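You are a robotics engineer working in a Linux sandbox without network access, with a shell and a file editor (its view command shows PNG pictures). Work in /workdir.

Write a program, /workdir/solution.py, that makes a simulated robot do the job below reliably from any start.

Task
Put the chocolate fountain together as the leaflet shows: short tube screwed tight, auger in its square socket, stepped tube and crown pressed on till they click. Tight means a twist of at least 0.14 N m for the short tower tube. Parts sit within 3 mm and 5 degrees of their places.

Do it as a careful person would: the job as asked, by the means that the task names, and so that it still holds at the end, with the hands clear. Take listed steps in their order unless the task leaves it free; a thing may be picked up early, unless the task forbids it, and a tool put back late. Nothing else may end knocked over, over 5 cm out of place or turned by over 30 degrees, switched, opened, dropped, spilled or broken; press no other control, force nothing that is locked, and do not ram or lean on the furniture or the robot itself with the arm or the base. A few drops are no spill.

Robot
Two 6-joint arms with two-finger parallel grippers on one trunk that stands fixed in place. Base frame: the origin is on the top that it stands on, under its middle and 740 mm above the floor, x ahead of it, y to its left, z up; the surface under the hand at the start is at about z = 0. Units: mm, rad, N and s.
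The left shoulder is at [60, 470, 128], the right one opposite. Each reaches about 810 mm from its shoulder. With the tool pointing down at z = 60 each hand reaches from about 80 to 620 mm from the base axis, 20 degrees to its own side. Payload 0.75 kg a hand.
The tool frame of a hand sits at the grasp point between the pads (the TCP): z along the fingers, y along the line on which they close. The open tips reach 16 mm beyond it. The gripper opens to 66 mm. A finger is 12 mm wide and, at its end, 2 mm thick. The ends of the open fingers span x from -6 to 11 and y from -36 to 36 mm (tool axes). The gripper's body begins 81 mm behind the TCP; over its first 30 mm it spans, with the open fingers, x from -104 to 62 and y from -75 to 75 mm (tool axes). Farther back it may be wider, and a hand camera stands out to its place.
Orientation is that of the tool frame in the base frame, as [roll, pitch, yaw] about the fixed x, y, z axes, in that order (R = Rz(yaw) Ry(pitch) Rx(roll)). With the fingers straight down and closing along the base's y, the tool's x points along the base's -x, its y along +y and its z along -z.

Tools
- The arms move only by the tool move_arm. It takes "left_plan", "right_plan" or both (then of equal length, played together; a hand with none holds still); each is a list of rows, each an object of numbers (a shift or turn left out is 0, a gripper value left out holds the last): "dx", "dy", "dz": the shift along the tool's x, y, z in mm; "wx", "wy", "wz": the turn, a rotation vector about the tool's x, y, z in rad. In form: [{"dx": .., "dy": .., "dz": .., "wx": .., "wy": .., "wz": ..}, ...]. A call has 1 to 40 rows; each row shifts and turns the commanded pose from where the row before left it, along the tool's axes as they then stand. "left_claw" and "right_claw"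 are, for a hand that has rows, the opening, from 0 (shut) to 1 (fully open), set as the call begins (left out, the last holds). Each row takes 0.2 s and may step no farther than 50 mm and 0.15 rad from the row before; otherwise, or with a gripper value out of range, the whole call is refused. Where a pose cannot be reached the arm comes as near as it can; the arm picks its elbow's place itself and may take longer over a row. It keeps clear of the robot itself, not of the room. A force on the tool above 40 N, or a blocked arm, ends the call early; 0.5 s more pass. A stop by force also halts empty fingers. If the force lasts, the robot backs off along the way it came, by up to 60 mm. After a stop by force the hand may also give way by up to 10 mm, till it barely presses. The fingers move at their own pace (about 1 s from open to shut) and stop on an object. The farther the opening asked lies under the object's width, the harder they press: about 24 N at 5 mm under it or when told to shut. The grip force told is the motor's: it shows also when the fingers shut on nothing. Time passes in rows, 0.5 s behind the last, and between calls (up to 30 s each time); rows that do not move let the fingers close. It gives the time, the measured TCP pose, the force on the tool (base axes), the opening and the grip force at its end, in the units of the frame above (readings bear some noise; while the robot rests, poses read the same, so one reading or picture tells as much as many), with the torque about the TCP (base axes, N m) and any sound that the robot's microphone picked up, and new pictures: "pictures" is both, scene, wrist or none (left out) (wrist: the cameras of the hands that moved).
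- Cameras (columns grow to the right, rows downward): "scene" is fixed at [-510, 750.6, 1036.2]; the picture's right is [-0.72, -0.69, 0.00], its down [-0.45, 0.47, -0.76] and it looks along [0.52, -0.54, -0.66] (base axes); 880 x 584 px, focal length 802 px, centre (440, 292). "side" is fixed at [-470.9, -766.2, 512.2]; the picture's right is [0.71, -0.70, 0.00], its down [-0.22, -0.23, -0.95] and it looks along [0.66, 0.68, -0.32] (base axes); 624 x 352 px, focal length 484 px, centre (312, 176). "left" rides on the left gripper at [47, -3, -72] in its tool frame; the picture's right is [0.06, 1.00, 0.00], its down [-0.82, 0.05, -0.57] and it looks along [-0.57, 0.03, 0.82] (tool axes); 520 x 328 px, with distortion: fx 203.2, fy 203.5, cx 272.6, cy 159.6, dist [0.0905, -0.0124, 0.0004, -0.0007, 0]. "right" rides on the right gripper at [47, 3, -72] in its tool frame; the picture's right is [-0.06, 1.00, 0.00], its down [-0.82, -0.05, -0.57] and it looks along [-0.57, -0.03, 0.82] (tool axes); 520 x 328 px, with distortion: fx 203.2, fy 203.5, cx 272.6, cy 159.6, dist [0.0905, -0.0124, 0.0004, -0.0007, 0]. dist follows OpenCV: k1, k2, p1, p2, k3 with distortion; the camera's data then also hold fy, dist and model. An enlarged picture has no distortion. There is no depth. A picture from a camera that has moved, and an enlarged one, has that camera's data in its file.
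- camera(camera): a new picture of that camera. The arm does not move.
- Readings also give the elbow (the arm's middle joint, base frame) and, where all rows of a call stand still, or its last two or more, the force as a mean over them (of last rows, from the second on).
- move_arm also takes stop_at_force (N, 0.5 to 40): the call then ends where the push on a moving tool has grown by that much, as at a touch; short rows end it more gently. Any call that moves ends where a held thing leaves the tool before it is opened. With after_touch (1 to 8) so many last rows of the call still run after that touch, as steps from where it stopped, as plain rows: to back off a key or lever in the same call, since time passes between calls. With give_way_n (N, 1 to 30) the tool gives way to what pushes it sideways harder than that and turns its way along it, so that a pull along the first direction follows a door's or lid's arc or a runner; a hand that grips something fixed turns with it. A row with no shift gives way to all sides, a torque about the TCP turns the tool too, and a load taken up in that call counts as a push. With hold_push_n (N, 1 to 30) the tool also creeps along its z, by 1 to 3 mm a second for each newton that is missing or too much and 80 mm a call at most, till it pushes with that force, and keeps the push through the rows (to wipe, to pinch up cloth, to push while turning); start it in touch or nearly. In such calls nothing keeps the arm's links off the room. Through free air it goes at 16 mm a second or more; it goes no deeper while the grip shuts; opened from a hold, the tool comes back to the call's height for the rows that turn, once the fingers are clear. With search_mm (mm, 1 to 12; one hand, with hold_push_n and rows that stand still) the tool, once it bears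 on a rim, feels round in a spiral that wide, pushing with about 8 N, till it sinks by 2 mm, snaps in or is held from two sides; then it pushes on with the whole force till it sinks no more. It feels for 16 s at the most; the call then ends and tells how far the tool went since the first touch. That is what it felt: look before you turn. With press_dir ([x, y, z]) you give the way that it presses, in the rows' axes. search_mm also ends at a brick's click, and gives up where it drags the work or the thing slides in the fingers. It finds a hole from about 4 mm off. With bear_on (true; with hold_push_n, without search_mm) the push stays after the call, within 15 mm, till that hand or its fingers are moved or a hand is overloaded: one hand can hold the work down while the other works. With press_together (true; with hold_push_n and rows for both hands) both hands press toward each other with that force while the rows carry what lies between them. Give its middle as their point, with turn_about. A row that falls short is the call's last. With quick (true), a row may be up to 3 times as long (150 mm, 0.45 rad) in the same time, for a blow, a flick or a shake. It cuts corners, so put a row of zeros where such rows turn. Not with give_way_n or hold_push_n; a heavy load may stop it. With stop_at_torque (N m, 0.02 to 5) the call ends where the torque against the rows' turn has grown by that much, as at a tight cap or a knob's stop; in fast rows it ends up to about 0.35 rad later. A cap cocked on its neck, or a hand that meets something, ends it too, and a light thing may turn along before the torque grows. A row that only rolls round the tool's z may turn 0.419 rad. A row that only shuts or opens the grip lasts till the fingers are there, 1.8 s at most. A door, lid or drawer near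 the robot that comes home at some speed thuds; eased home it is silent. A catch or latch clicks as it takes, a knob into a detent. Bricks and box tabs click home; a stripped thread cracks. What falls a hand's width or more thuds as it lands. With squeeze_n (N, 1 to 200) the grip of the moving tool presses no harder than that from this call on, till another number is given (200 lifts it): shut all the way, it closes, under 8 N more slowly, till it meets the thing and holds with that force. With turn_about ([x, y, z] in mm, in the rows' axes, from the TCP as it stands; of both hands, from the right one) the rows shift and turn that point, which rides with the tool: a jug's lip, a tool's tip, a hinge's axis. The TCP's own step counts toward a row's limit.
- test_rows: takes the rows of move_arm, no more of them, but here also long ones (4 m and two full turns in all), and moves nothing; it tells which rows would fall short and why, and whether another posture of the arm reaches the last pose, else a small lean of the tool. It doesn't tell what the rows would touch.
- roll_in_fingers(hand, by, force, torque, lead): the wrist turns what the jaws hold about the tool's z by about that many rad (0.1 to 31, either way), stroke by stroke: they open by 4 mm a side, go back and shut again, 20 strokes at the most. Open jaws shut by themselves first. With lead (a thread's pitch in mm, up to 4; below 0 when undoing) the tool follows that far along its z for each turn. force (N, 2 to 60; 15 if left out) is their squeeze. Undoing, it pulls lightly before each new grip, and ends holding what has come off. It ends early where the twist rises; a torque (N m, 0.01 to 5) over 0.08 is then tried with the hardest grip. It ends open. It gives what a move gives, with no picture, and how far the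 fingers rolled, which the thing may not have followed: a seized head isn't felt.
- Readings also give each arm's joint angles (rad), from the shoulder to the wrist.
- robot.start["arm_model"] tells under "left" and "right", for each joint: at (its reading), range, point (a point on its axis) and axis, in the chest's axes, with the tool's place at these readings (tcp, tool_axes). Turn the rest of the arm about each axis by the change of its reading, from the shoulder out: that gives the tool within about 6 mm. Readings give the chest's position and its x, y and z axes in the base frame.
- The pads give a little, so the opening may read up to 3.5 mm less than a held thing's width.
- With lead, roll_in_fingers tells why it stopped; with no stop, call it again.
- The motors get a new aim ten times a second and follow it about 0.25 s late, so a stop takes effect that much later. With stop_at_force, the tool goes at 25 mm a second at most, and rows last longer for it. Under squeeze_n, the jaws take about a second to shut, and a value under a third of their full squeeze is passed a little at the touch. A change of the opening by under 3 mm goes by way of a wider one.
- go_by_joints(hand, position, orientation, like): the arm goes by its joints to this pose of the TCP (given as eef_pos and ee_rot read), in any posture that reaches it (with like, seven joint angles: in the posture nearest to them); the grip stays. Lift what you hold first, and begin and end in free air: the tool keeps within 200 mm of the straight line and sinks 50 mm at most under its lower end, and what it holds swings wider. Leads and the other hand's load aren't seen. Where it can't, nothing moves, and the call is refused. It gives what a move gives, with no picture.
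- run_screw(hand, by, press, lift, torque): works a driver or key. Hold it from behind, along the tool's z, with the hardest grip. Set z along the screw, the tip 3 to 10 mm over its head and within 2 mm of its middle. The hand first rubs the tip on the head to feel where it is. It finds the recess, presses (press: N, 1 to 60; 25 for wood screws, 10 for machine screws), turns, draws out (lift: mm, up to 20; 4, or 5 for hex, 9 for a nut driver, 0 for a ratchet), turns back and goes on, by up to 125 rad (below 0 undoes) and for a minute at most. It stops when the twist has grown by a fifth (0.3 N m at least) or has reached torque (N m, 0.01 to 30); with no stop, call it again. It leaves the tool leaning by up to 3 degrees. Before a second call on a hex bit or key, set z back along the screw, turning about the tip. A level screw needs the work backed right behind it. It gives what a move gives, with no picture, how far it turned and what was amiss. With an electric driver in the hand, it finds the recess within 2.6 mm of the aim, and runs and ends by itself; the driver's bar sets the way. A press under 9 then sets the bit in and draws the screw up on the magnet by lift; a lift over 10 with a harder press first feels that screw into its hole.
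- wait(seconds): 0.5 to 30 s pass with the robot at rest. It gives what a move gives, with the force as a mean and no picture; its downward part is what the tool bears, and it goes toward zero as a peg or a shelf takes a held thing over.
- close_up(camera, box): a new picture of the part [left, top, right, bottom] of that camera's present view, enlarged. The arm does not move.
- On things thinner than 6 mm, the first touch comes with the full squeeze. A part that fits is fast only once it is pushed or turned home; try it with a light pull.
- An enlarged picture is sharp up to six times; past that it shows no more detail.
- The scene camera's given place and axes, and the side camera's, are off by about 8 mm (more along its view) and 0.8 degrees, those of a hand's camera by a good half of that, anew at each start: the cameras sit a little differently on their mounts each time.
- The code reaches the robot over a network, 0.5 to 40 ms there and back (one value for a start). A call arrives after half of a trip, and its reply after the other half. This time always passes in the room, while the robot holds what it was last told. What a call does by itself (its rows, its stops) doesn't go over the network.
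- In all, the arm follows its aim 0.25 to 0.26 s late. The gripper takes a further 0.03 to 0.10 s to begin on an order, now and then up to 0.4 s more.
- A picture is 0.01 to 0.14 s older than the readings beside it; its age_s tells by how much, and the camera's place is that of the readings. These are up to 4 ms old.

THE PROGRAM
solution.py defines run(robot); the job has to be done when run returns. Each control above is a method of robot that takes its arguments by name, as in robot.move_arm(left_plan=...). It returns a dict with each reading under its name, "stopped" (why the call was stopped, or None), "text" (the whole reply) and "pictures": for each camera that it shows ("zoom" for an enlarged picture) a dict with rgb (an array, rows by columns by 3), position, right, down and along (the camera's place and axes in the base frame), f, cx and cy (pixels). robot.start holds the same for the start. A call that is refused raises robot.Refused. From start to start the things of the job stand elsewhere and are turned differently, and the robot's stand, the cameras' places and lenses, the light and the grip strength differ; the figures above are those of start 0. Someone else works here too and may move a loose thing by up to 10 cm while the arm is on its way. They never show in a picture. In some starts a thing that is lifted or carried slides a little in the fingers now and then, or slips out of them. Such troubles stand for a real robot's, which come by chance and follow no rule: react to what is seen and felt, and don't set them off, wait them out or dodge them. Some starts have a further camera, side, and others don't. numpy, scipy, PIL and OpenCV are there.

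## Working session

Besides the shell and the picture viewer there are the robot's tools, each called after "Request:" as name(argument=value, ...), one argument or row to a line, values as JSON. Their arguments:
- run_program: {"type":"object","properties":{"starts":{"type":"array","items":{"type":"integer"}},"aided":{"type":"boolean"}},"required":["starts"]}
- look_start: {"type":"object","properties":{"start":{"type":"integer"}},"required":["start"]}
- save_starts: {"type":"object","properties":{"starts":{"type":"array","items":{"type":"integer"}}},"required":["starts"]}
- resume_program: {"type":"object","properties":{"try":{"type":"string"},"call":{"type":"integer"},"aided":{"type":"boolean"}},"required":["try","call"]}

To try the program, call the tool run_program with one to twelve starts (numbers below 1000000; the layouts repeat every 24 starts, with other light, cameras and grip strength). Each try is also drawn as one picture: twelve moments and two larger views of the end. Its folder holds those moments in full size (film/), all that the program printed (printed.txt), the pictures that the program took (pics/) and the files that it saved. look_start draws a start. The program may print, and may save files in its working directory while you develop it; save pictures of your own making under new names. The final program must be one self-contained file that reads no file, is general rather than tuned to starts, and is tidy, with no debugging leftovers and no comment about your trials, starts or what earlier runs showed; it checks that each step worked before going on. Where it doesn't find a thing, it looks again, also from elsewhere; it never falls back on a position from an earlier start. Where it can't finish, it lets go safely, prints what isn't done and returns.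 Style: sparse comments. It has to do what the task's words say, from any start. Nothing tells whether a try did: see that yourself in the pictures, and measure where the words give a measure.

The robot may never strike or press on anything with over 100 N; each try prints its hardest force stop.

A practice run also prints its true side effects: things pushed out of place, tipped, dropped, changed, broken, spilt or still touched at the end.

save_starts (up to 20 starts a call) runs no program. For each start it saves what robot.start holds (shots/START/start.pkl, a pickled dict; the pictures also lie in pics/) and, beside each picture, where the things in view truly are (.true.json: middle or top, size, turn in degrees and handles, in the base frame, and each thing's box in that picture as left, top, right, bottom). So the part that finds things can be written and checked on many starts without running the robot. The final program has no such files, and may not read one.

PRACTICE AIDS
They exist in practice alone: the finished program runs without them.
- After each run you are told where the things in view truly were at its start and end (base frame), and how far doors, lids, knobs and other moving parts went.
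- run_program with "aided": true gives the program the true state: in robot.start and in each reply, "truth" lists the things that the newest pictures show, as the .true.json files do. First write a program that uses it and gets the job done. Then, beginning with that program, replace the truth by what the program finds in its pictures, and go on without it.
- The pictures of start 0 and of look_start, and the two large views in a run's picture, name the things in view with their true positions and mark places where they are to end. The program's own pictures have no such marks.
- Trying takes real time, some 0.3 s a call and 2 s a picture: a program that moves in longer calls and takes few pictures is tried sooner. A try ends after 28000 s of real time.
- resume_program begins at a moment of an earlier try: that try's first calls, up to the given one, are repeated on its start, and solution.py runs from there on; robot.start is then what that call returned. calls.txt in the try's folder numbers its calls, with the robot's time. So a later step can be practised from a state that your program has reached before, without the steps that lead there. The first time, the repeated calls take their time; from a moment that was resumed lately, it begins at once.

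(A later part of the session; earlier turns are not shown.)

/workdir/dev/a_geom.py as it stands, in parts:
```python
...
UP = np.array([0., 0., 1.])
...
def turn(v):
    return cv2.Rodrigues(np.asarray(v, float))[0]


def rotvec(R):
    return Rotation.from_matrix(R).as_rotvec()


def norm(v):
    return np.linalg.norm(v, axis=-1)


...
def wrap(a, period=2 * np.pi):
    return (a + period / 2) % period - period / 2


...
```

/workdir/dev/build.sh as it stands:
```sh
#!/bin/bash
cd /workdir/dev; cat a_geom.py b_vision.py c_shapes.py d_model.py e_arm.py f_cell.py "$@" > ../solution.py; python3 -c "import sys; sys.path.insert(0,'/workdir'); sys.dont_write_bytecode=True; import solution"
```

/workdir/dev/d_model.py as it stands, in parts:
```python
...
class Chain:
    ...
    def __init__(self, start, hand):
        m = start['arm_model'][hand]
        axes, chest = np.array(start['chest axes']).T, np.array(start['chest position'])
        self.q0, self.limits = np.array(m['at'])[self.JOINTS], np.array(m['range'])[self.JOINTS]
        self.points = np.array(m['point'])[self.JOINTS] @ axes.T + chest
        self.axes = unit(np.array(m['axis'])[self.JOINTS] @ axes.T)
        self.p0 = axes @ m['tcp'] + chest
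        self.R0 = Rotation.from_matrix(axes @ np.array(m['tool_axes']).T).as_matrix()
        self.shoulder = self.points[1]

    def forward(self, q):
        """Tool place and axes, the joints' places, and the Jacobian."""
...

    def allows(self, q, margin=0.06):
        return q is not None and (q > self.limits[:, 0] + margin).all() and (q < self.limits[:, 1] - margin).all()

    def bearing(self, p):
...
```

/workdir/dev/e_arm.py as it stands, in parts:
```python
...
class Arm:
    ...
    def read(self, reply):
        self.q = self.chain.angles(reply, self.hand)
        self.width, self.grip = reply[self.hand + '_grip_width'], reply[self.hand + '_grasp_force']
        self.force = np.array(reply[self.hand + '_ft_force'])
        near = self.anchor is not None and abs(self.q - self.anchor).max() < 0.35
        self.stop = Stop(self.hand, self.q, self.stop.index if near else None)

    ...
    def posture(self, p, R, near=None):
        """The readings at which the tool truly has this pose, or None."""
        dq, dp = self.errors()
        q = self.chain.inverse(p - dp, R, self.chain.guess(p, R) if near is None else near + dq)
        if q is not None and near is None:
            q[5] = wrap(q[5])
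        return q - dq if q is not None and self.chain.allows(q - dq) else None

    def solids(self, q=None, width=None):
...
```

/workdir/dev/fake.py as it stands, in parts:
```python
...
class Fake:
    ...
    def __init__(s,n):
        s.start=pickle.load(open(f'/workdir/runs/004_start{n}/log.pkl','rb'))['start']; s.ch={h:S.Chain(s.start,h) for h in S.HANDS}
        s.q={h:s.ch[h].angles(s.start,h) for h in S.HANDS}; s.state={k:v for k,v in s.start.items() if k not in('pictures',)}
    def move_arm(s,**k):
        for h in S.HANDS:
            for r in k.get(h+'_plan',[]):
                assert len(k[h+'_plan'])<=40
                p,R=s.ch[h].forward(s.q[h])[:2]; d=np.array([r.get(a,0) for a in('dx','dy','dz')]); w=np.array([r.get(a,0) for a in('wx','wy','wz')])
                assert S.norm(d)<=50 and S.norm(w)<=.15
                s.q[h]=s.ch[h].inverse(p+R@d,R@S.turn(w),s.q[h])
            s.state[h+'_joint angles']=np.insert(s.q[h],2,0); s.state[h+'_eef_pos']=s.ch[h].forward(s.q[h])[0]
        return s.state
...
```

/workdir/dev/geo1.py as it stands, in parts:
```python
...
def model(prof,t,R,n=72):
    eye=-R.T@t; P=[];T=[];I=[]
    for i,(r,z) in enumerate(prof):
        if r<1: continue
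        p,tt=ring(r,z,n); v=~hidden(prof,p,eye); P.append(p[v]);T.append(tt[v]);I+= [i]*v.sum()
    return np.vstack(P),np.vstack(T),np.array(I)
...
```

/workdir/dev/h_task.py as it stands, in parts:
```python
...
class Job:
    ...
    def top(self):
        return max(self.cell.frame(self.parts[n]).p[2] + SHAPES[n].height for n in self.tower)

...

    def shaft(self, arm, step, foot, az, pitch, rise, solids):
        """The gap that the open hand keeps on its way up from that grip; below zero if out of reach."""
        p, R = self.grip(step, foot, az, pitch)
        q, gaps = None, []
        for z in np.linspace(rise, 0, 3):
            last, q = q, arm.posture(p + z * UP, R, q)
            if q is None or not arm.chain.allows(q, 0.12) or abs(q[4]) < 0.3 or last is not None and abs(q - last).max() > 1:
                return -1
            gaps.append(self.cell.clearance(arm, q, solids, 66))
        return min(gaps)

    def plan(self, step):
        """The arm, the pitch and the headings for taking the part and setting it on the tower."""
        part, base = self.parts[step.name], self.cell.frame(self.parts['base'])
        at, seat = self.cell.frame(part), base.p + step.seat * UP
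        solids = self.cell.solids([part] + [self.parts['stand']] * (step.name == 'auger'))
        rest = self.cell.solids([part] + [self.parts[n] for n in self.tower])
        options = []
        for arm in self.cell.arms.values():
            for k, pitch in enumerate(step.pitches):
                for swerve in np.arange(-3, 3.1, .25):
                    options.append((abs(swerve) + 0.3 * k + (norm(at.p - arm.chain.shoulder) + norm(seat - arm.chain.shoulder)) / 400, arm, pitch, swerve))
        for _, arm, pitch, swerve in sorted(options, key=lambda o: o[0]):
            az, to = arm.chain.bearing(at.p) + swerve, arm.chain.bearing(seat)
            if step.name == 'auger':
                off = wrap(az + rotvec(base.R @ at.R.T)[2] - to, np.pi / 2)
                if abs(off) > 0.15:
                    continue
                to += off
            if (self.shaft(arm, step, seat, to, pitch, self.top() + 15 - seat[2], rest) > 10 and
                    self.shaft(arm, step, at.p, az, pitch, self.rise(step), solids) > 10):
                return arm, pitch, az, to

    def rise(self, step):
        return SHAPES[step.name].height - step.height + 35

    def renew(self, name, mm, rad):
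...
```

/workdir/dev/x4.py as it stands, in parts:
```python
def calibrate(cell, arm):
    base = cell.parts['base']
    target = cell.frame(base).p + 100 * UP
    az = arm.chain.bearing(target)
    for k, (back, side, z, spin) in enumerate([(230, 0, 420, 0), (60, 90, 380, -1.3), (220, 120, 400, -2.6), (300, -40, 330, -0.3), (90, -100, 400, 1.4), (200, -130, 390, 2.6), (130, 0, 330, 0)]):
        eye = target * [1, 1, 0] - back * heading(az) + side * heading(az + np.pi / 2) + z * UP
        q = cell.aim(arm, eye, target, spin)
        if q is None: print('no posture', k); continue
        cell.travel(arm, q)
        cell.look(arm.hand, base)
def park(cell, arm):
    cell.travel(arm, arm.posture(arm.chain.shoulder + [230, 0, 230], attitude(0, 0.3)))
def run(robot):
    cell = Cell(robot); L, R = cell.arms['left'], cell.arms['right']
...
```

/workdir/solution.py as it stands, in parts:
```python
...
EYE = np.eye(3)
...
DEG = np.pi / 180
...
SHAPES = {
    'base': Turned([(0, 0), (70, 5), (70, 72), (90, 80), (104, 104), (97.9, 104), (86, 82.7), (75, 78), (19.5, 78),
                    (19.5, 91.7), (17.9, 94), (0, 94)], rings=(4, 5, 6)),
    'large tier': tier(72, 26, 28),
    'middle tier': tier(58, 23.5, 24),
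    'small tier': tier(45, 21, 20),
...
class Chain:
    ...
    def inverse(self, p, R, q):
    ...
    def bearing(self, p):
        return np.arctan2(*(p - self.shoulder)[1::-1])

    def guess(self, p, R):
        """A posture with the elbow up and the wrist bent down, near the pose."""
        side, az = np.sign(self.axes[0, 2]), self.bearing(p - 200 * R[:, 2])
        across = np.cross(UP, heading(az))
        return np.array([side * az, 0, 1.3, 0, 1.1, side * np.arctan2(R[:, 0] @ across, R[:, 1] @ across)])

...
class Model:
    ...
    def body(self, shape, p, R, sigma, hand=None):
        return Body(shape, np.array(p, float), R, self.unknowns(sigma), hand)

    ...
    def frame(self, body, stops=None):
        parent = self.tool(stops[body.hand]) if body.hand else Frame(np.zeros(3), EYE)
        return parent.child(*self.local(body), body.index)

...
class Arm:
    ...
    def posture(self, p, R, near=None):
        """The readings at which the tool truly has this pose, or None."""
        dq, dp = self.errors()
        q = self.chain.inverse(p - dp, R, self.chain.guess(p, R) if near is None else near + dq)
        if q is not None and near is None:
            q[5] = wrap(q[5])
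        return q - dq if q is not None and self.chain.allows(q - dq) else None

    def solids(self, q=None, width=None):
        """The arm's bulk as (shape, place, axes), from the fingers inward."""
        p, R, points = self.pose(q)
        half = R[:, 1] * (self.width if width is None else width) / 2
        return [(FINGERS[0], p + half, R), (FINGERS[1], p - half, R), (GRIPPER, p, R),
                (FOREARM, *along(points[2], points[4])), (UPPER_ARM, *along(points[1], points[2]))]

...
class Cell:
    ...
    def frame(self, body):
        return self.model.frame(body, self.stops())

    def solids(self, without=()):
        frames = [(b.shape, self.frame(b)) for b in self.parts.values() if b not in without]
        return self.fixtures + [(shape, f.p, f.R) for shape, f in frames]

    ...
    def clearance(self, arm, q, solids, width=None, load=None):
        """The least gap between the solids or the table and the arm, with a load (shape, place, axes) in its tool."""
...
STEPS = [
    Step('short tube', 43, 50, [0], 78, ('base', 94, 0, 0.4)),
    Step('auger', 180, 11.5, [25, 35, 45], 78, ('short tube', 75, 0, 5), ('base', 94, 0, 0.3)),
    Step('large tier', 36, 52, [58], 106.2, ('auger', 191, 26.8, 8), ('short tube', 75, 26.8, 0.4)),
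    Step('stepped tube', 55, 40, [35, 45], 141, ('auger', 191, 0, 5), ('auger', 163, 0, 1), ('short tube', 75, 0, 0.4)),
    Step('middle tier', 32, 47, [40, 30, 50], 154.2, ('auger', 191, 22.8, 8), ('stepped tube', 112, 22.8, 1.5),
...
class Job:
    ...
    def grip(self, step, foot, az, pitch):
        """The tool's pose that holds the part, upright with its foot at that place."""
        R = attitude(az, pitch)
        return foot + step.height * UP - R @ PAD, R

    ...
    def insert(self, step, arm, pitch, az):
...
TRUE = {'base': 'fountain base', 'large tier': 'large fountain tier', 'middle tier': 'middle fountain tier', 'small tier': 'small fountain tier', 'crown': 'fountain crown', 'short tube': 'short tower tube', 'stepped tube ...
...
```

```bash
cd /workdir/dev; cat > /tmp/t.py <<'E'
import sys; sys.path.insert(0,'/workdir/dev')
from fake import *
from solution import *
robot=Fake(0); cell=Cell(robot); T = {t['name']: t for t in robot.start['truth']}
for n, tn in TRUE.items():
    t = T[tn]; cell.parts[n] = cell.model.body(SHAPES[n], [*t['centre'][:2], t['foot_top_z'][0]], EYE, [1]*6)
job=Job(cell); step=STEPS[2]; arm=cell.arms['left']; part=cell.parts[step.name]; at=cell.frame(part).p
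for sw in np.arange(-3,3.1,.5):
    p,R=job.grip(step,at,arm.chain.bearing(at)+sw,58*DEG); q=arm.posture(p,R); q0=arm.chain.inverse(p,R,arm.chain.guess(p,R))
    print(sw,q0,q is not None and (cell.clearance(arm,q,[],66),cell.clearance(arm,q,cell.solids([part]),66)))
for z in (106,200,284):
    s=np.array([300,0,z]); p,R=job.grip(step,s,arm.chain.bearing(s),58*DEG); print(z,arm.posture(p,R))
E
python3 /tmp/t.py
```

```text
-3.0 [ 0.67  0.98  0.92  0.11  2.25 -3.02] False
-2.5 [ 0.52  0.88  1.12  0.43  2.07 -2.68] (np.float64(27.63686093106307), np.float64(27.63686093106307))
-2.0 [ 0.39  0.72  1.44  0.68  1.76 -2.48] (np.float64(27.636918890452044), np.float64(27.636918890452044))
-1.5 [ 0.28  0.53  1.81  0.93  1.42 -2.39] (np.float64(27.6369021774577), np.float64(27.6369021774577))
-1.0 [ 0.26  0.34  2.18  1.3   1.07 -2.41] (np.float64(27.636933580392565), np.float64(27.636933580392565))
-0.5 [ 0.38  0.17  2.48  1.94  0.75 -2.6 ] (np.float64(27.636909188827886), np.float64(27.636909188827886))
0.0 [ 0.72  0.1   2.61  0.   -0.57 -0.  ] (np.float64(27.636932906457027), np.float64(27.636932906457027))
0.5 [ 1.06  0.17  2.48 -1.95  0.75  2.6 ] (np.float64(27.636908767767178), np.float64(27.636908767767178))
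1.0 [ 1.18  0.34  2.18 -1.3   1.07  2.41] (np.float64(27.636933557570654), np.float64(26.198377269751198))
1.5 [ 1.15  0.53  1.81 -0.93  1.42  2.39] (np.float64(27.63690229667047), np.float64(-0.40232343193271997))
2.0 [ 1.05  0.72  1.44 -0.68  1.76  2.48] (np.float64(27.636918927023913), np.float64(-2.4235851430908824))
2.5 [ 0.91  0.88  1.12 -0.43  2.07  2.68] (np.float64(27.63686123445545), np.float64(-0.9675945150717544))
3.0 [ 0.76  0.98  0.92 -0.11  2.25  3.02] False
106 [ 1.1   0.14  2.    0.   -0.01 -0.  ]
200 [ 1.1   0.01  1.82 -0.    0.29 -0.  ]
284 [ 1.1  -0.02  1.58 -0.    0.57 -0.  ]
```

```bash
cd /workdir/dev; python3 - <<'E'
s=open('d_model.py').read()
s=s.replace("""        self.shoulder = self.points[1]
""","""        self.shoulder = self.points[1]
        self.limits[[2, 4], 0] = 0.3, 0.15  # keeps the elbow and the wrist from going straight
""")
s=s.replace('''    def allows(self, q, margin=0.06):
        return q is not None and (q > self.limits[:, 0] + margin).all() and (q < self.limits[:, 1] - margin).all()
''','''    def room(self, q):
        """How far the nearest joint is from its limit."""
        return min((q - self.limits[:, 0]).min(), (self.limits[:, 1] - q).min())
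''')
open('d_model.py','w').write(s)
s=open('e_arm.py').read()
s=s.replace('''        if q is not None and near is None:
            q[5] = wrap(q[5])
        return q - dq if q is not None and self.chain.allows(q - dq) else None
''','''        if q is None:
            return None
        if near is None:
            q = wrap(q if q[4] > 0 else q * [1, 1, 1, 1, -1, 1] + [0, 0, 0, np.pi, 0, np.pi])
        return q - dq if self.chain.room(q - dq) > 0.04 else None
''')
open('e_arm.py','w').write(s)
s=open('h_task.py').read()
i=s.index('    def shaft('); j=s.index('    def rise(')
s=s[:i]+'''    def shaft(self, arm, step, foot, az, pitch, rise, solids):
        """The cost and the top posture of an upright way down to that grip; None if blocked or out of reach."""
        p, R = self.grip(step, foot, az, pitch)
        path = []
        for z in np.linspace(rise, 0, 3):
            path.append(arm.posture(p + z * UP, R, path[-1] if path else None))
            if path[-1] is None or arm.chain.room(path[-1]) < 0.1:
                return None
        gap = min(self.cell.clearance(arm, q, solids, 66) for q in path)
        if gap < 4 or abs(path[-1] - path[0]).max() > 1.2:
            return None
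        room = min(arm.chain.room(q) for q in path)
        return 30 / min(gap, 25) + 0.2 / room + norm(path[-1] - path[0]), path[0]

    def plan(self, step):
        """The arm, the pitch and the headings for taking the part and setting it on the tower."""
        part, base = self.parts[step.name], self.cell.frame(self.parts['base'])
        at, seat = self.cell.frame(part), base.p + step.seat * UP
        solids = self.cell.solids([part] + [self.parts['stand']] * (step.name == 'auger'))
        rest = self.cell.solids([part] + [self.parts[n] for n in self.tower])
        options, ways = [], np.arange(-12, 12) * 15 * DEG
        for arm in self.cell.arms.values():
            if norm(at.p - arm.chain.shoulder) > 780:
                continue
            for k, pitch in enumerate(step.pitches):
                places = [(to, self.shaft(arm, step, seat, to, pitch, self.top() + 15 - seat[2], rest))
                          for to in arm.chain.bearing(seat) + ways[9:16]]
                places = [(to, *way) for to, way in places if way]
                for az in (arm.chain.bearing(seat) - rotvec(base.R @ at.R.T)[2] + ways) if places else ():
                    pick = self.shaft(arm, step, at.p, az, pitch, self.rise(step), solids)
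                    for to, cost, q in places if pick else ():
                        if part.shape.round or abs(wrap(az + rotvec(base.R @ at.R.T)[2] - to, np.pi / 2)) < 0.01:
                            options.append((pick[0] + cost + 0.3 * k + 0.3 * norm(q - pick[1]) + 0.2 * abs(q[5]), arm, pitch, az, to))
        return min(options, key=lambda o: o[0])[1:] if options else None

'''+s[j:]
open('h_task.py','w').write(s)
s=open('fake.py').read()
s=s.replace("s.state[h+'_joint angles']=np.insert(s.q[h],2,0); s.state[h+'_eef_pos']=s.ch[h].forward(s.q[h])[0]","s.state[h+'_joint angles']=np.insert(s.r[h],2,0); s.state[h+'_eef_pos']=s.ch[h].forward(s.r[h])[0]")
s=s.replace("R@S.turn(w),s.q[h])\n","R@S.turn(w),s.q[h]); c=s.q[h]-S.Arm.SAG; s.r[h]=np.clip(s.r[h],c-S.Arm.SLACK*1.1,c+S.Arm.SLACK*1.1)\n")
s=s.replace("s.state={k:v","s.r=dict(s.q); s.state={k:v")
open('fake.py','w').write(s)
E
./build.sh h_task.py dbg.py x4.py; cd /tmp/f; time python3 /workdir/dev/fake.py 2>&1 | cut -c1-150 | grep -v -e rows -e ^left -e ^right
```

```text
no posture 1
===== short tube right [ 0.   32.96 62.96] 0.5323451739999996
grip 66.0 0.1 part in tool [2.7  0.05 9.  ]
gate ('base', 94, 0, 0.4) short by [-0.07  0.01 -0.  ]
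time_s: 0.0
chest position: [0.0, 0.1, 128.2]
chest axes: [[1.0, 0.0004, 0.0], [-0.0004, 1.0, 0.0], [0.0, 0.0, 1.0]] [-0.07  0.01 12.  ]
held at [-0.07  0.01 90.  ] [-0.  0.  0.]
PLACED short tube [-0.07  0.01 90.  ] [-0.  0.  0.]
===== auger right [35.   44.96 62.96] 2.8589264959999996
grip 66.0 0.1 part in tool [2.73 0.02 9.06]
gate ('short tube', 75, 0, 5) short by [-0.06  0.04  0.01]
gate ('base', 94, 0, 0.3) short by [-0.01 -0.02 -0.  ]
seat short by [ 0.   -0.   -1.98]
held at [ 0.01 -0.   76.02] [-0. -0.  0.]
PLACED auger [ 0.01 -0.   76.02] [-0. -0.  0.]
===== large tier left [  58.   -122.94 -107.94] 1.3118375970000002
grip 66.0 0.2 part in tool [ 2.7  -0.    8.99]
gate ('auger', 191, 26.8, 8) short by [-0.17 -0.04  0.  ]
gate ('short tube', 75, 26.8, 0.4) short by [-0.12 -0.05 -0.  ]
seat short by [-0.12 -0.07 -2.  ]
held at [ -0.19  -0.06 104.2 ] [-0.  0.  0.]
PLACED large tier [ -0.19  -0.06 104.2 ] [-0.  0.  0.]
===== stepped tube right [ 35.   122.96  62.96] 2.526123872000001
grip 66.0 0.1 part in tool [ 2.71 -0.02  8.99]
gate ('auger', 191, 0, 5) short by [0.01 0.   0.  ]
gate ('auger', 163, 0, 1) short by [-0.01 -0.02 -0.  ]
gate ('short tube', 75, 0, 0.4) short by [ 0.08 -0.06  0.  ]
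seat short by [ 0.09 -0.04 -2.  ]
press 0 [ 0.09 -0.04 -5.  ] [-0.6 -0.3  0. ]
press 1 [ 0.1  -0.02 -7.5 ] [-0.6 -0.3  0. ]
press 2 [  0.11  -0.01 -10.01] [-0.6 -0.3  0. ]
press 3 [  0.12   0.01 -12.51] [-0.6 -0.3  0. ]
press 4 [  0.13   0.03 -15.01] [-0.6 -0.3  0. ]
held at [ -1.22  -2.47 129.32] [-0.85  0.43  0.  ]
PLACED stepped tube [ -1.22  -2.47 129.32] [-0.85  0.43  0.  ]
===== middle tier right [ 40.   -27.04  32.96] 3.7168683130000026
grip 66.0 0.1 part in tool [ 2.7  -0.    8.99]
gate ('auger', 191, 22.8, 8) short by [ 0.2  -0.15 -0.01]
gate ('stepped tube', 112, 22.8, 1.5) short by [-0.01 -0.02  0.01]
gate ('stepped tube', 74, 22.8, 0.4) short by [-0.01 -0.01 -0.  ]
seat short by [ 0.01  0.   -2.  ]
held at [ -0.65  -1.37 152.19] [-0. -0.  0.]
PLACED middle tier [ -0.65  -1.37 152.19] [-0. -0.  0.]
===== small tier right [ 25.   -87.04  62.96] 1.6773889530000012
grip 66.0 0.1 part in tool [ 2.7 -0.   9. ]
gate ('auger', 191, 18.8, 8) short by [-0.14  0.08  0.  ]
gate ('stepped tube', 112, 18.8, 0.4) short by [-0.01 -0.02 -0.  ]
seat short by [ 0.    0.   -1.97]
held at [ -0.38  -0.81 194.22] [ 0. -0.  0.]
PLACED small tier [ -0.38  -0.81 194.22] [ 0. -0.  0.]
===== crown left [  25.   -182.94  -62.94] 3.820855738999999
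grip 66.0 0.2 part in tool [ 2.71 -0.    8.99]
gate ('auger', 191, 0, 5) short by [-0.1  -0.06  0.  ]
gate ('stepped tube', 112, 0, 0.4) short by [-0.13 -0.04 -0.01]
seat short by [-0.12 -0.06 -2.  ]
press 0 [-0.1  -0.04 -4.96] [1.3 0.4 1.6]
press 1 [-0.09 -0.06 -7.46] [1.3 0.4 1.6]
press 2 [-0.08 -0.08 -9.96] [1.3 0.4 1.6]
press 3 [ -0.07  -0.09 -12.45] [1.3 0.4 1.6]
press 4 [ -0.06  -0.11 -14.95] [1.3 0.4 1.6]
held at [ -1.38   0.93 236.33] [ 0. -0.  0.]
PLACED crown [ -1.38   0.93 236.33] [ 0. -0.  0.]
cpu 29.86127066
real	0m29.933s
user	0m29.230s
sys	0m0.776s
```

Request:
run_program(
  starts=[0],
  aided=true,
)

```text
start 0: the program ran to its end; ended at 520 s after 377 calls; force stops 0; side effects: none; picture: runs/006_start0/film.png
truly, at the start (base frame, mm): fountain auger middle [132.0, -268.0, 101.0], turned -108.0 degrees; large fountain tier middle [355.0, 213.0, 21.0], turned 3.0 degrees; middle fountain tier middle [275.0, -200.0, 19.0], turned -163.0 degrees; small fountain tier middle [431.0, -436.0, 17.0], turned 7.0 degrees; short tower tube middle [445.0, -221.0, 38.0], turned 94.0 degrees; stepped tower tube middle [112.0, -58.0, 56.0], turned -27.0 degrees; fountain crown middle [95.0, 254.0, 16.0], turned 42.0 degrees; fountain base middle [300.0, 0.0, 52.0], turned -90.0 degrees; fountain leaflet middle [562.0, 207.0, 133.0], turned -92.0 degrees; auger stand middle [132.0, -268.0, 11.0], turned -108.0 degrees
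truly, at the end (base frame, mm): fountain auger middle [300.0, 1.0, 174.0], turned -86.0 degrees; large fountain tier middle [301.0, 1.0, 100.0], turned 20.0 degrees; middle fountain tier middle [302.0, 2.0, 127.0], turned -95.0 degrees; small fountain tier middle [301.0, 1.0, 199.0], turned 155.0 degrees; short tower tube middle [398.0, -156.0, 38.0], turned 92.0 degrees; stepped tower tube middle [301.0, 1.0, 150.0], turned -68.0 degrees; fountain crown middle [297.0, 1.0, 233.0], turned 153.0 degrees; auger stand middle [131.0, -270.0, 11.0], turned -108.0 degrees
 23.5 
  t=495.6 left 1 rows -> [296.7    0.24 268.06] err [-0.58 -0.4   0.52] rot [-0.25  0.08 -0.04] dq [ 0.1 -1.9  2.3  3.6 -3.5 -0.5] F [ 1.1  1.1 -5.2] w 51.4 g 23.8 
  t=496.6 left 1 rows -> [297.41   2.06 269.84] err [0.14 1.42 2.29] rot [ 0.22 -0.3  -0.06] dq [ 0.6 -2.3 -5.1 -6.2  8.3 -0.5] F [-4.2  9.5 -5.1] w 51.4 g 23.2 
  t=498.3 left 5 rows -> [296.07  -1.23 261.34] err [-1.2  -1.87  0.3 ] rot [-0.35  0.09 -0.68] dq [  0.5   2.   -2.4   8.9  -2.7 -11.3] F [  7.2 -13.5   6.7] w 51.4 g 23.4 
gate ('stepped tube', 112, 0, 0.4) short by [-1.21 -1.87  0.3 ]
  t=499.6 left 3 rows -> [297.64   2.79 272.34] err [0.37 2.16 0.72] rot [ 0.4  -0.1   0.42] dq [ 0.2 -2.9  0.1 -7.9  7.1  7.5] F [-7.1 13.4 -8.2] w 51.4 g 23.8 
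seat short by [ 0.37  2.16 -1.28]
  t=500.6 left 1 rows -> [297.97   0.79 266.54] err [ 0.33 -2.   -2.8 ] rot [-0.42  0.26 -0.03] dq [ -1.6   2.4   7.7   8.5 -14.   -2.8] F [  7.1 -14.7   5.9] w 51.4 g 23.7 
press 0 [ 0.7   0.16 -7.08] [  7.1 -14.7   5.9]
press 1 [ 0.61  0.58 -8.5 ] [  5.3 -13.4   5.4]
press 2 [  0.36   0.87 -11.55] [  8.4 -15.2   5.8]
press 3 [  0.61   0.69 -12.82] [  6.9 -14.4   5.8]
press 4 [  0.85   0.59 -12.8 ] [  6.9 -13.6   7.5]
  look 142 left crown* d=113 f=431 0.4s q=0.63 n=495 moved [-0.03 -1.69  3.54] 5.04deg left [-0.   -0.01  0.03] chi 0.1
  look 143 right crown* d=233 f=1220 0.3s q=0.67 n=406 moved [-0.34  0.04  0.09] 0.20deg left [-0.04 -0.    0.04] chi 0.8
held at [ -4.2    1.51 232.75] [-5.44 -0.72  0.  ]
  t=511.2 left 2 rows -> [297.57   3.48 299.97] err [ 1.01 -1.08  1.24] rot [-0.09 -0.13  0.34] dq [  0.8   5.3 -11.9  -4.    3.3   6.7] F [-7.5 13.4 -9.8] w 66.0 g 0.0 
  look 144 left crown d=138 f=472 0.8s q=0.16 n=492 moved [ -1.61 -10.02   3.58] 1.54deg REJECTED
  look 145 right crown d=233 f=1052 0.6s q=0.11 n=454 moved [ 3.73 -5.41 -0.25] 2.70deg REJECTED
PLACED crown [ -4.2    1.51 232.75] [-5.44 -0.72  0.  ]
  t=517.1 left 17 rows -> [289.03 471.09 356.88] err [-0.68  1.2  -0.9 ] rot [-0.95 -0.28  0.04] dq [-25.6  -6.4   8.5  23.5  -6.7 -15.3] F [ 4.8 -1.3  7.1] w 66.0 g 0.0 
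  t=520.4 right 12 rows -> [ 287.39 -472.    358.12] err [-2.77 -1.99 -0.08] rot [ 1.05  0.27 -0.48] dq [-30.5  -5.2   2.6  24.3   7.5 -11.7] F [ 0.2  0.7 -6.3] w 66.0 g 0.0 
left dq [-0.59 -0.05 -0.18  1.46  0.49 -4.4 ] dp [ 0.64  0.07 -0.07] cam [ 50.45  -1.24 -75.23] [ 0.38 -0.18  0.14]
right dq [-0.43 -0.02 -0.08  1.22  2.1   0.4 ] dp [ 6.33 -1.32 -0.89] cam [ 44.44  -0.07 -63.67] [ 0.13 -0.12  0.11]
cpu 99.08320718
```

```bash
cd /workdir/runs/006_start0; awk '/===== short/,/===== large/' printed.txt | cut -c1-200 | sed 's/ F \[/ F[/' | head -120
```

```text
===== short tube right [ 0.   32.94 62.97] 0.4749648029999989
  t=84.5 right 12 rows -> [ 449.34 -217.63  115.6 ] err [ 2.08  1.9  -3.4 ] rot [-0.17 -0.04  0.43] dq [ 2.2 12.8 -8.5 -3.  -3.3 -4.6] F[-10.5  -8.8  -2.3] w 66.0 g 0.0 
  look 15 right short tube d=184 f=503 0.8s q=0.00 n=728 moved [-0.18 -0.05 -0.04] 0.01deg REJECTED
  t=86.4 right 1 rows -> [ 447.24 -218.51  103.63] err [-0.02  1.02 -0.37] rot [0.27 0.14 0.05] dq [-0.4  1.8 -1.5  5.4 -0.8 -2.6] F[2.7 2.4 3. ] w 66.0 g 0.1 
  t=87.9 right 4 rows -> [ 447.38 -220.9    58.25] err [ 0.12 -1.37  1.25] rot [-0.14  0.07 -0.22] dq [-2.1 -2.1 -1.  -1.5  5.6  2.4] F[1.9 0.7 4.3] w 66.0 g 0.0 
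  t=88.8 right 1 rows -> [ 446.67 -219.21   51.58] err [-0.59  0.32 -0.42] rot [-0.16  0.14 -0.01] dq [ 1.8  1.8 -1.4 -1.2  3.2  2.4] F[2.8 1.6 4.3] w 66.0 g 0.1 
  t=89.8 right 1 rows -> [ 446.89 -219.4    50.03] err [-0.37  0.13 -1.97] rot [ 0.13 -0.05  0.12] dq [ 0.1  0.7  6.1  1.6 -8.8 -2.6] F[ 8.8  7.5 -1.7] w 66.0 g 0.0 
  look 16 right short tube d=121 f=304 0.8s q=0.02 n=620 moved [-1.5   1.69  0.67] 0.11deg REJECTED
grip 0.0 18.7 part in tool [ 1.62 -0.14  7.11]
  t=94.7 right 5 rows -> [ 445.9  -220.89  113.88] err [-0.39 -0.89 -3.23] rot [-0.36  0.59 -0.06] dq [-1.3  8.  -1.4  0.4  5.5 -0.3] F[-0.7  0.  -6.2] w 0.0 g 19.0 
  look 17 right short tube* d=122 f=510 0.3s q=0.02 n=94 moved [0.35 2.43 0.4 ] 3.19deg REJECTED
  t=98.5 left 13 rows -> [238.79 106.68 157.73] err [-5.35 -1.5  -2.12] rot [ 0.35  0.08 -1.48] dq [  8.    1.7   3.1  28.9   2.  -40.8] F[-0.9 -1.7  4.8] w 66.0 g 0.0 
  look 18 left base d=277 f=462 0.3s q=0.73 n=435 moved [ 0.48 -0.44 -0.25] 0.10deg left [ 0.01 -0.   -0.01] chi 0.4
  t=101.7 right 10 rows -> [297.58   2.3  169.45] err [-2.89  0.77  0.34] rot [-0.15 -0.48 -0.11] dq [ 8.8 -4.8  7.3 -8.6 -3.9  9.7] F[ -9.1 -18.5  -6.5] w 0.0 g 19.0 
  t=102.9 right 2 rows -> [306.01   1.23 157.01] err [ 5.54 -0.3   2.9 ] rot [ 0.37 -0.36 -0.49] dq [ -8.6   4.1 -16.9  -2.8   4.2  -0.3] F[3.7 9.4 4.4] w 0.0 g 18.7 
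  look 19 left short tube* d=226 f=1220 0.5s q=0.02 n=382 moved [0.52 0.07 0.21] 1.08deg REJECTED
  look 20 right short tube* d=122 f=510 0.2s q=0.02 n=103 moved [0.38 1.97 0.81] 2.83deg REJECTED
  look 21 right base d=224 f=248 0.1s q=0.73 n=184 moved [ 0.05  0.18 -0.33] 0.07deg left [ 0.01  0.05 -0.07] chi 0.2
  t=105.0 right 1 rows -> [297.92   2.43 146.06] err [-2.55  0.9  -6.05] rot [-0.37  0.34  0.55] dq [ 4.2  5.3 10.9  2.4 -7.7 -5.3] F[ 8.  18.1  3. ] w 0.0 g 19.4 
  t=105.9 right 1 rows -> [302.23   0.29 150.88] err [ 1.76 -1.24 -1.23] rot [-0.52 -0.17 -0.27] dq [-1.5  5.1 -4.9 -6.8  6.6  2.7] F[-2.1 -2.9 -5.4] w 0.0 g 19.0 
  t=106.8 right 1 rows -> [300.49   1.95 151.1 ] err [ 0.01  0.42 -1.01] rot [ 0.16 -0.07  0.15] dq [ 0.3 -1.6  6.1  0.1 -7.6 -2.3] F[ 7.2 14.7  1.1] w 0.0 g 18.8 
  t=107.8 right 1 rows -> [298.59   1.5  153.2 ] err [-1.88 -0.03  1.09] rot [0.07 0.42 0.19] dq [ 0.5 -1.9 -0.2  7.2  4.3 -2.3] F[ -5.7 -13.5  -5.6] w 0.0 g 18.7 
  t=108.7 right 1 rows -> [302.57   0.41 148.32] err [ 2.09 -1.12 -0.29] rot [-0.16 -0.36 -0.29] dq [-1.9 -0.7  2.3 -7.  -1.9  2.7] F[-5.  -9.6 -2.4] w 0.0 g 19.0 
  t=109.6 right 1 rows -> [300.65   2.93 146.85] err [0.17 1.4  0.23] rot [0.48 0.1  0.08] dq [-1.1 -0.1 -0.6  5.3 -6.1 -2.3] F[4.  8.9 3.2] w 0.0 g 18.6 
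  t=110.5 right 1 rows -> [298.87  -0.67 146.35] err [-1.6  -2.2  -0.26] rot [-0.84  0.11 -0.02] dq [ 2.7  0.5  0.1 -4.7 13.4  2.7] F[-3.7 -9.1 -2.1] w 0.0 g 19.0 
  t=111.5 right 1 rows -> [300.94   4.06 147.45] err [0.47 2.53 0.83] rot [ 0.67 -0.46 -0.04] dq [  2.1  -1.6   0.1  -2.  -12.6   2.7] F[ 8.9 19.9  3.8] w 0.0 g 18.6 
  t=112.4 right 1 rows -> [300.15  -0.47 146.74] err [-0.33 -2.    0.12] rot [-0.2   0.56 -0.18] dq [-3.8 -2.2  3.6  7.1  6.2 -0.3] F[-1.6 -1.7 -0.6] w 0.0 g 19.2 
  t=113.9 right 4 rows -> [302.11   2.69 143.98] err [1.64 1.16 3.87] rot [ 0.28 -0.57  0.33] dq [  0.7   0.7 -14.1  -6.7   4.5  -5.2] F[2.7 3.8 4.1] w 0.0 g 19.2 
gate ('base', 94, 0, 0.4) short by [1.64 1.16 3.87]
    > roll_in_fingers {'hand': 'right', 'by': 30, 'force': 20, 'torque': 0.2, 'lead': 3} fingers rolled: 0.0 | strokes: 0 | stopped: the jaws are shut, and hold nothing {'fingers rolled': 0.0, 'stroke
time_s: 116.0
left_eef_pos: [236.0, 105.8, 155.2]
left_ee_rot: [-3.105, 0.74, 2.063]
left_ft_force: [-0.4, 1.5, 1.5]
left_mean force: [-0.42, 0.74, 1.48]
left_wrist_torque: [0.04, 0.03, 0.01]
left_grip_width: 66.0
left_grasp_force: 0.0
left_joint angles: [1.115, -0.195, 0.0, 2.22, 0.033, 0.379, -0.005]
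left_elbow: [59.9, 470.0, 434.0]
right_eef_pos: [299.0, 10.2, 144.5]
right_ee_rot: [-3.112, 0.044, -2.018]
right_ft_force: [0.6, 1.4, 3.1]
right_mean force: [0.9, 1.47, 2.91]
right_wrist_torque: [0.0, 0.06, -0.06]
right_grip_width: 0.0
right_grasp_force: 18.4
right_joint angles: [1.119, 0.646, 0.0, 0.885, -0.03, 1.569, -0.005]
right_elbow: [159.0, -265.2, 331.9]
chest position: [0.0, 0.1, 128.2]
chest axes: [[1.0, 0.0, 0.0], [0.0, 1.0, 0.0], [0.0, 0.0, 1.0]]
fingers rolled: 0.0
strokes: 0
stopped: the jaws are shut, and hold nothing [ 1.57  1.12 15.54]
  look 24 left short tube* d=228 f=1218 0.5s q=0.04 n=542 moved [ 2.78 -7.19  0.15] 2.15deg REJECTED
  look 25 right short tube* d=122 f=492 0.5s q=0.03 n=398 moved [ 3.59 -2.79 -1.64] 4.22deg REJECTED
held at [ 2.09  1.32 93.53] [ 0.2  -0.64  0.  ]
  t=121.0 right 4 rows -> [301.78   3.07 202.72] err [0.31 0.47 4.19] rot [ 0.38 -0.34  0.04] dq [  0.8   0.3 -15.   -2.5   6.2  -0.6] F[ -9.3 -19.9  -8.6] w 66.0 g 0.0 
  look 26 left short tube d=228 f=1234 0.9s q=0.03 n=757 moved [-0.02 -7.32  1.59] 0.19deg REJECTED
  look 27 right short tube d=178 f=515 0.7s q=0.04 n=782 moved [ 2.21  1.89 -2.22] 2.17deg REJECTED
PLACED short tube [ 2.09  1.32 93.53] [ 0.2  -0.64  0.  ]
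  t=127.2 right 18 rows -> [ 288.09 -472.04  358.96] err [-2.01 -2.2   0.72] rot [ 1.33 -0.36  0.1 ] dq [-41.1  -8.7   4.3  35.4  -1.  -28.5] F[5.1 2.1 8. ] w 66.0 g 0.0 
  t=130.6 left 13 rows -> [287.52 472.54 358.83] err [-2.26  2.33  0.73] rot [-0.85 -0.3   0.92] dq [-25.2  -9.    4.1  17.   -0.2  -1.6] F[ 0.1 -0.7 -6.5] w 66.0 g 0.0 
===== auger right [35.   44.94 62.97] 2.860721013000001
  t=136.2 right 10 rows -> [ 130.19 -271.91  240.52] err [ 0.28 -1.83  0.59] rot [0.08 0.22 0.02] dq [-5.5 -8.   0.6  6.2  2.3 -7.7] F[1.3 3.9 5.7] w 66.0 g 0.1 
  look 28 right auger d=274 f=704 0.2s q=0.48 n=140 moved [ 0.55  0.05 -1.99] 0.28deg left [ 0.01  0.17 -0.13] chi 0.4
  t=137.7 right 2 rows -> [ 130.3  -269.21  221.96] err [ 0.38  0.83 -3.02] rot [-0.75  0.03 -0.14] dq [-5.9 11.9  1.6  3.3 -2.1 -2.8] F[1.5 1.  5.7] w 66.0 g 0.0 
  t=138.6 right 1 rows -> [ 129.8  -271.15  226.76] err [-0.13 -1.1   1.79] rot [ 0.75 -0.05 -0.14] dq [  7.7 -11.3   2.3  -6.7   1.6  11.2] F[ 2.4  0.4 -4.6] w 66.0 g 0.0 
  t=139.8 right 2 rows -> [ 130.15 -270.19  197.  ] err [ 0.22 -0.14 -1.98] rot [-0.48 -0.25  0.16] dq [ 0.9  4.6  3.7 -2.4 -0.3 -2. ] F[ 0.4 -0.1  4.4] w 66.0 g 0.1 
  t=140.7 right 1 rows -> [ 130.23 -270.58  195.8 ] err [ 0.31 -0.53  1.82] rot [0.45 0.   0.09] dq [-1.3 -8.6 -0.5  0.1 -0.1 -3.4] F[-1.4  0.4  1.8] w 66.0 g 0.1 
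  t=141.7 right 1 rows -> [ 129.81 -269.46  191.78] err [-0.11  0.58 -2.19] rot [-0.68  0.01  0.02] dq [-2.4 10.9 -0.3  2.9 -0.4 -3.4] F[ 0.5 -0.2  2.2] w 66.0 g 0.1 
  look 29 right auger d=227 f=381 0.2s q=0.55 n=302 moved [ 0.03 -0.33  0.68] 0.08deg left [ 0.01 -0.15  0.27] chi 1.1
grip 10.4 23.8 part in tool [ 0.86 -0.84  6.68]
  t=145.9 right 4 rows -> [ 127.4  -270.02  235.54] err [-1.77 -0.69 -1.48] rot [-0.16  0.46  0.42] dq [-0.2 -3.3  3.4 10.8 -1.9 -7. ] F[-0.1 -3.2 -6.9] w 10.4 g 23.7 
  look 30 right auger* d=226 f=333 0.3s q=0.55 n=239 moved [-0.23  0.03  0.71] 0.39deg left [-0.01  0.    0.02] chi 0.0
  t=149.8 left 13 rows -> [239.24 107.71 187.94] err [-5.22 -1.04 -4.24] rot [ 0.32  0.51 -0.6 ] dq [10.8  3.2  7.6  7.8 -1.7 -3. ] F[-0.3 -2.2  4.6] w 66.0 g 0.1 
  look 31 left short tube d=241 f=1213 0.8s q=0.06 n=759 moved [ 0.2  -2.89 -0.64] 1.22deg REJECTED
  look 32 left base d=298 f=478 0.4s q=0.69 n=460 moved [-0.12  0.33  0.18] 0.08deg left [-0.01 -0.    0.01] chi 0.2
  t=154.2 right 10 rows -> [306.    -2.01 366.74] err [ 6.44 -0.07 -2.9 ] rot [-0.58  0.3  -0.46] dq [-12.   20.  -24.8   2.5  16.1  -3.8] F[ -7.7 -14.6 -12.8] w 10.4 g 24.3 
  t=155.1 right 1 rows -> [299.02   0.83 363.39] err [-0.61  2.76 -1.26] rot [-0.29 -0.36  0.04] dq [  7.2   9.8 -10.9 -10.2   2.9   2.5] F[ 8.6 16.3 11.7] w 10.4 g 24.2 
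  look 33 left auger* d=213 f=436 0.2s q=0.50 n=480 moved [-0.41  0.07  0.13] 0.15deg left [0.   0.05 0.14] chi 0.3
  look 34 right auger* d=227 f=376 0.2s q=0.51 n=269 moved [-0.29 -0.14 -0.21] 0.04deg left [-0.14 -0.07 -0.11] chi 1.7
  look right short tube: not in view
  t=158.3 right 7 rows -> [299.92  -2.16 349.96] err [ 0.09 -0.46 -0.61] rot [ 0.08  0.67 -0.15] dq [-4.5  1.  -1.  10.6  4.   2.4] F[ 6.6 15.7 10.4] w 10.4 g 23.8 
gate ('short tube', 75, 0, 5) short by [ 0.09 -0.46 -0.61]
  t=159.9 right 4 rows -> [299.93  -2.42 290.33] err [ 0.86 -0.05  0.34] rot [-0.13 -0.32  0.04] dq [ 0.3  1.2 -2.5 -5.2  1.  -1.6] F[ 6.7 13.5  6.6] w 10.4 g 25.0 
  look 37 left auger* d=237 f=441 0.2s q=0.55 n=383 moved [ 0.05 -0.3   0.21] 0.07deg left [ 0.03 -0.02  0.07] chi 0.3
  look 38 right auger* d=227 f=379 0.2s q=0.51 n=275 moved [-0.24 -0.09 -0.18] 0.06deg left [-0.15 -0.05 -0.11] chi 1.6
  look 39 right base d=327 f=636 0.1s q=0.68 n=106 moved [-0.02 -0.37  0.19] 0.07deg left [-0.01 -0.27  0.21] chi 0.5
  t=162.2 right 1 rows -> [297.39  -1.77 287.57] err [-1.55  0.58 -0.56] rot [0.41 0.04 0.2 ] dq [  1.5  -4.9  10.9   4.6 -12.1  -1.2] F[ 7.4 13.1  6.4] w 10.4 g 23.6 
  t=163.1 right 1 rows -> [298.42  -4.03 289.41] err [-0.52 -1.68  1.28] rot [-0.15 -0.14  0.06] dq [ 0.5 -5.   2.1 -2.8  4.1 -1.2] F[ -5.5 -10.3  -8.3] w 10.4 g 24.1 
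  t=164.2 right 1 rows -> [299.13  -1.04 289.3 ] err [0.19 1.31 1.17] rot [0.44 0.02 0.06] dq [-0.8  0.7 -2.4  4.5 -5.2 -1.3] F[ -5.1 -10.1  -6.1] w 10.4 g 23.8 
  t=165.2 right 1 rows -> [298.99  -3.44 287.91] err [ 0.05 -1.09 -0.22] rot [-0.35  0.17 -0.1 ] dq [-0.8  0.9 -3.1 -0.5  9.   0.7] F[4.2 7.6 3.1] w 10.4 g 24.0 
  t=166.1 right 1 rows -> [298.43  -0.68 283.14] err [-0.52  1.68 -1.5 ] rot [ 0.12 -0.13  0.06] dq [ 3.1  2.2  3.1 -2.4 -8.   2.4] F[ 5.7 12.8  5.9] w 10.4 g 23.8 
  t=167.0 right 1 rows -> [299.11  -2.58 281.27] err [ 0.18 -0.23 -1.37] rot [-0.2   0.01  0.15] dq [-0.7  1.   2.1  0.8  0.  -3.9] F[ 5.9 13.8  5.1] w 10.4 g 23.4 
  t=168.0 right 1 rows -> [299.88  -3.8  281.26] err [ 0.94 -1.45 -1.38] rot [-0.47  0.13 -0.36] dq [-1.3  1.7 -0.9 -4.4  7.6  5.1] F[ 0.5 -2.3 -6.6] w 10.4 g 23.4 
  t=168.9 right 1 rows -> [298.31  -1.36 284.43] err [-0.63  0.99  1.8 ] rot [ 0.37 -0.19  0.19] dq [ 1.6 -1.7 -0.9  0.9 -4.7 -1.9] F[ 5.9 10.7  4.5] w 10.4 g 24.3 
  t=169.8 right 1 rows -> [299.63  -4.12 282.92] err [ 0.69 -1.76  0.28] rot [-0.28 -0.14 -0.23] dq [-0.6 -2.4  1.1 -6.1  4.6  3.1] F[1.6 5.1 4.2] w 10.4 g 23.8 
  t=171.4 right 4 rows -> [299.08  -1.46 276.16] err [0.14 0.9  0.03] rot [0.35 0.13 0.19] dq [-2.2  0.2  1.2  8.  -6.1 -5.6] F[1.8 4.9 4.7] w 10.4 g 23.9 
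gate ('base', 94, 0, 0.3) short by [0.14 0.89 0.03]
  t=172.9 right 4 rows -> [298.73  -1.4  263.08] err [-0.21  0.95  0.95] rot [ 0.05 -0.07  0.24] dq [ 0.6  2.1 -5.5  1.8  2.1 -4.3] F[ 6.8 13.3  5.2] w 10.4 g 24.4 
seat short by [-0.21  0.95 -1.05]
  look 42 left auger* d=249 f=459 0.3s q=0.57 n=303 moved [-0.35  1.1   1.59] 0.70deg left [-0.    0.05  0.12] chi 0.1
  look 43 right auger* d=226 f=372 0.2s q=0.52 n=270 moved [ 0.03 -0.67  0.04] 0.15deg left [ 0.05 -0.32  0.07] chi 1.8
held at [ 0.38 -0.62 77.45] [-0.48 -0.23  0.  ]
  t=177.4 right 3 rows -> [296.42  -3.32 298.29] err [-2.73 -1.   -0.16] rot [0.12 0.48 0.24] dq [ 0.4 -6.8  9.1 10.  -0.6 -2.5] F[ -6.  -11.5  -8.1] w 65.6 g 0.0 
  look 44 left auger d=250 f=491 0.2s q=0.57 n=338 moved [ 0.28  0.21 -0.31] 0.32deg left [-0.01  0.03 -0.1 ] chi 0.1
  look 45 right auger d=260 f=614 0.2s q=0.56 n=186 moved [-0.06 -0.21 -0.23] 0.27deg left [ 0.01 -0.04 -0.08] chi 1.0
PLACED auger [ 0.49 -0.55 77.55] [-0.02 -0.12  0.  ]
  t=182.6 right 17 rows -> [ 287.22 -471.45  360.69] err [-2.92 -1.57  2.43] rot [ 1.28 -0.66 -0.29] dq [-34.5 -12.3   1.1  30.8   0.2 -16.4] F[3.5 2.2 5. ] w 65.6 g 0.1 
  t=186.0 left 13 rows -> [289.69 472.85 359.45] err [-0.13  2.77  1.14] rot [-0.76 -0.2   0.56] dq [-28.1  -0.9  -2.9  18.5   0.5 -10.7] F[-0.5 -1.2 -6.5] w 66.0 g 0.0 
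===== large tier left [  58.   -122.99 -107.9 ] 1.3699451180000004
```

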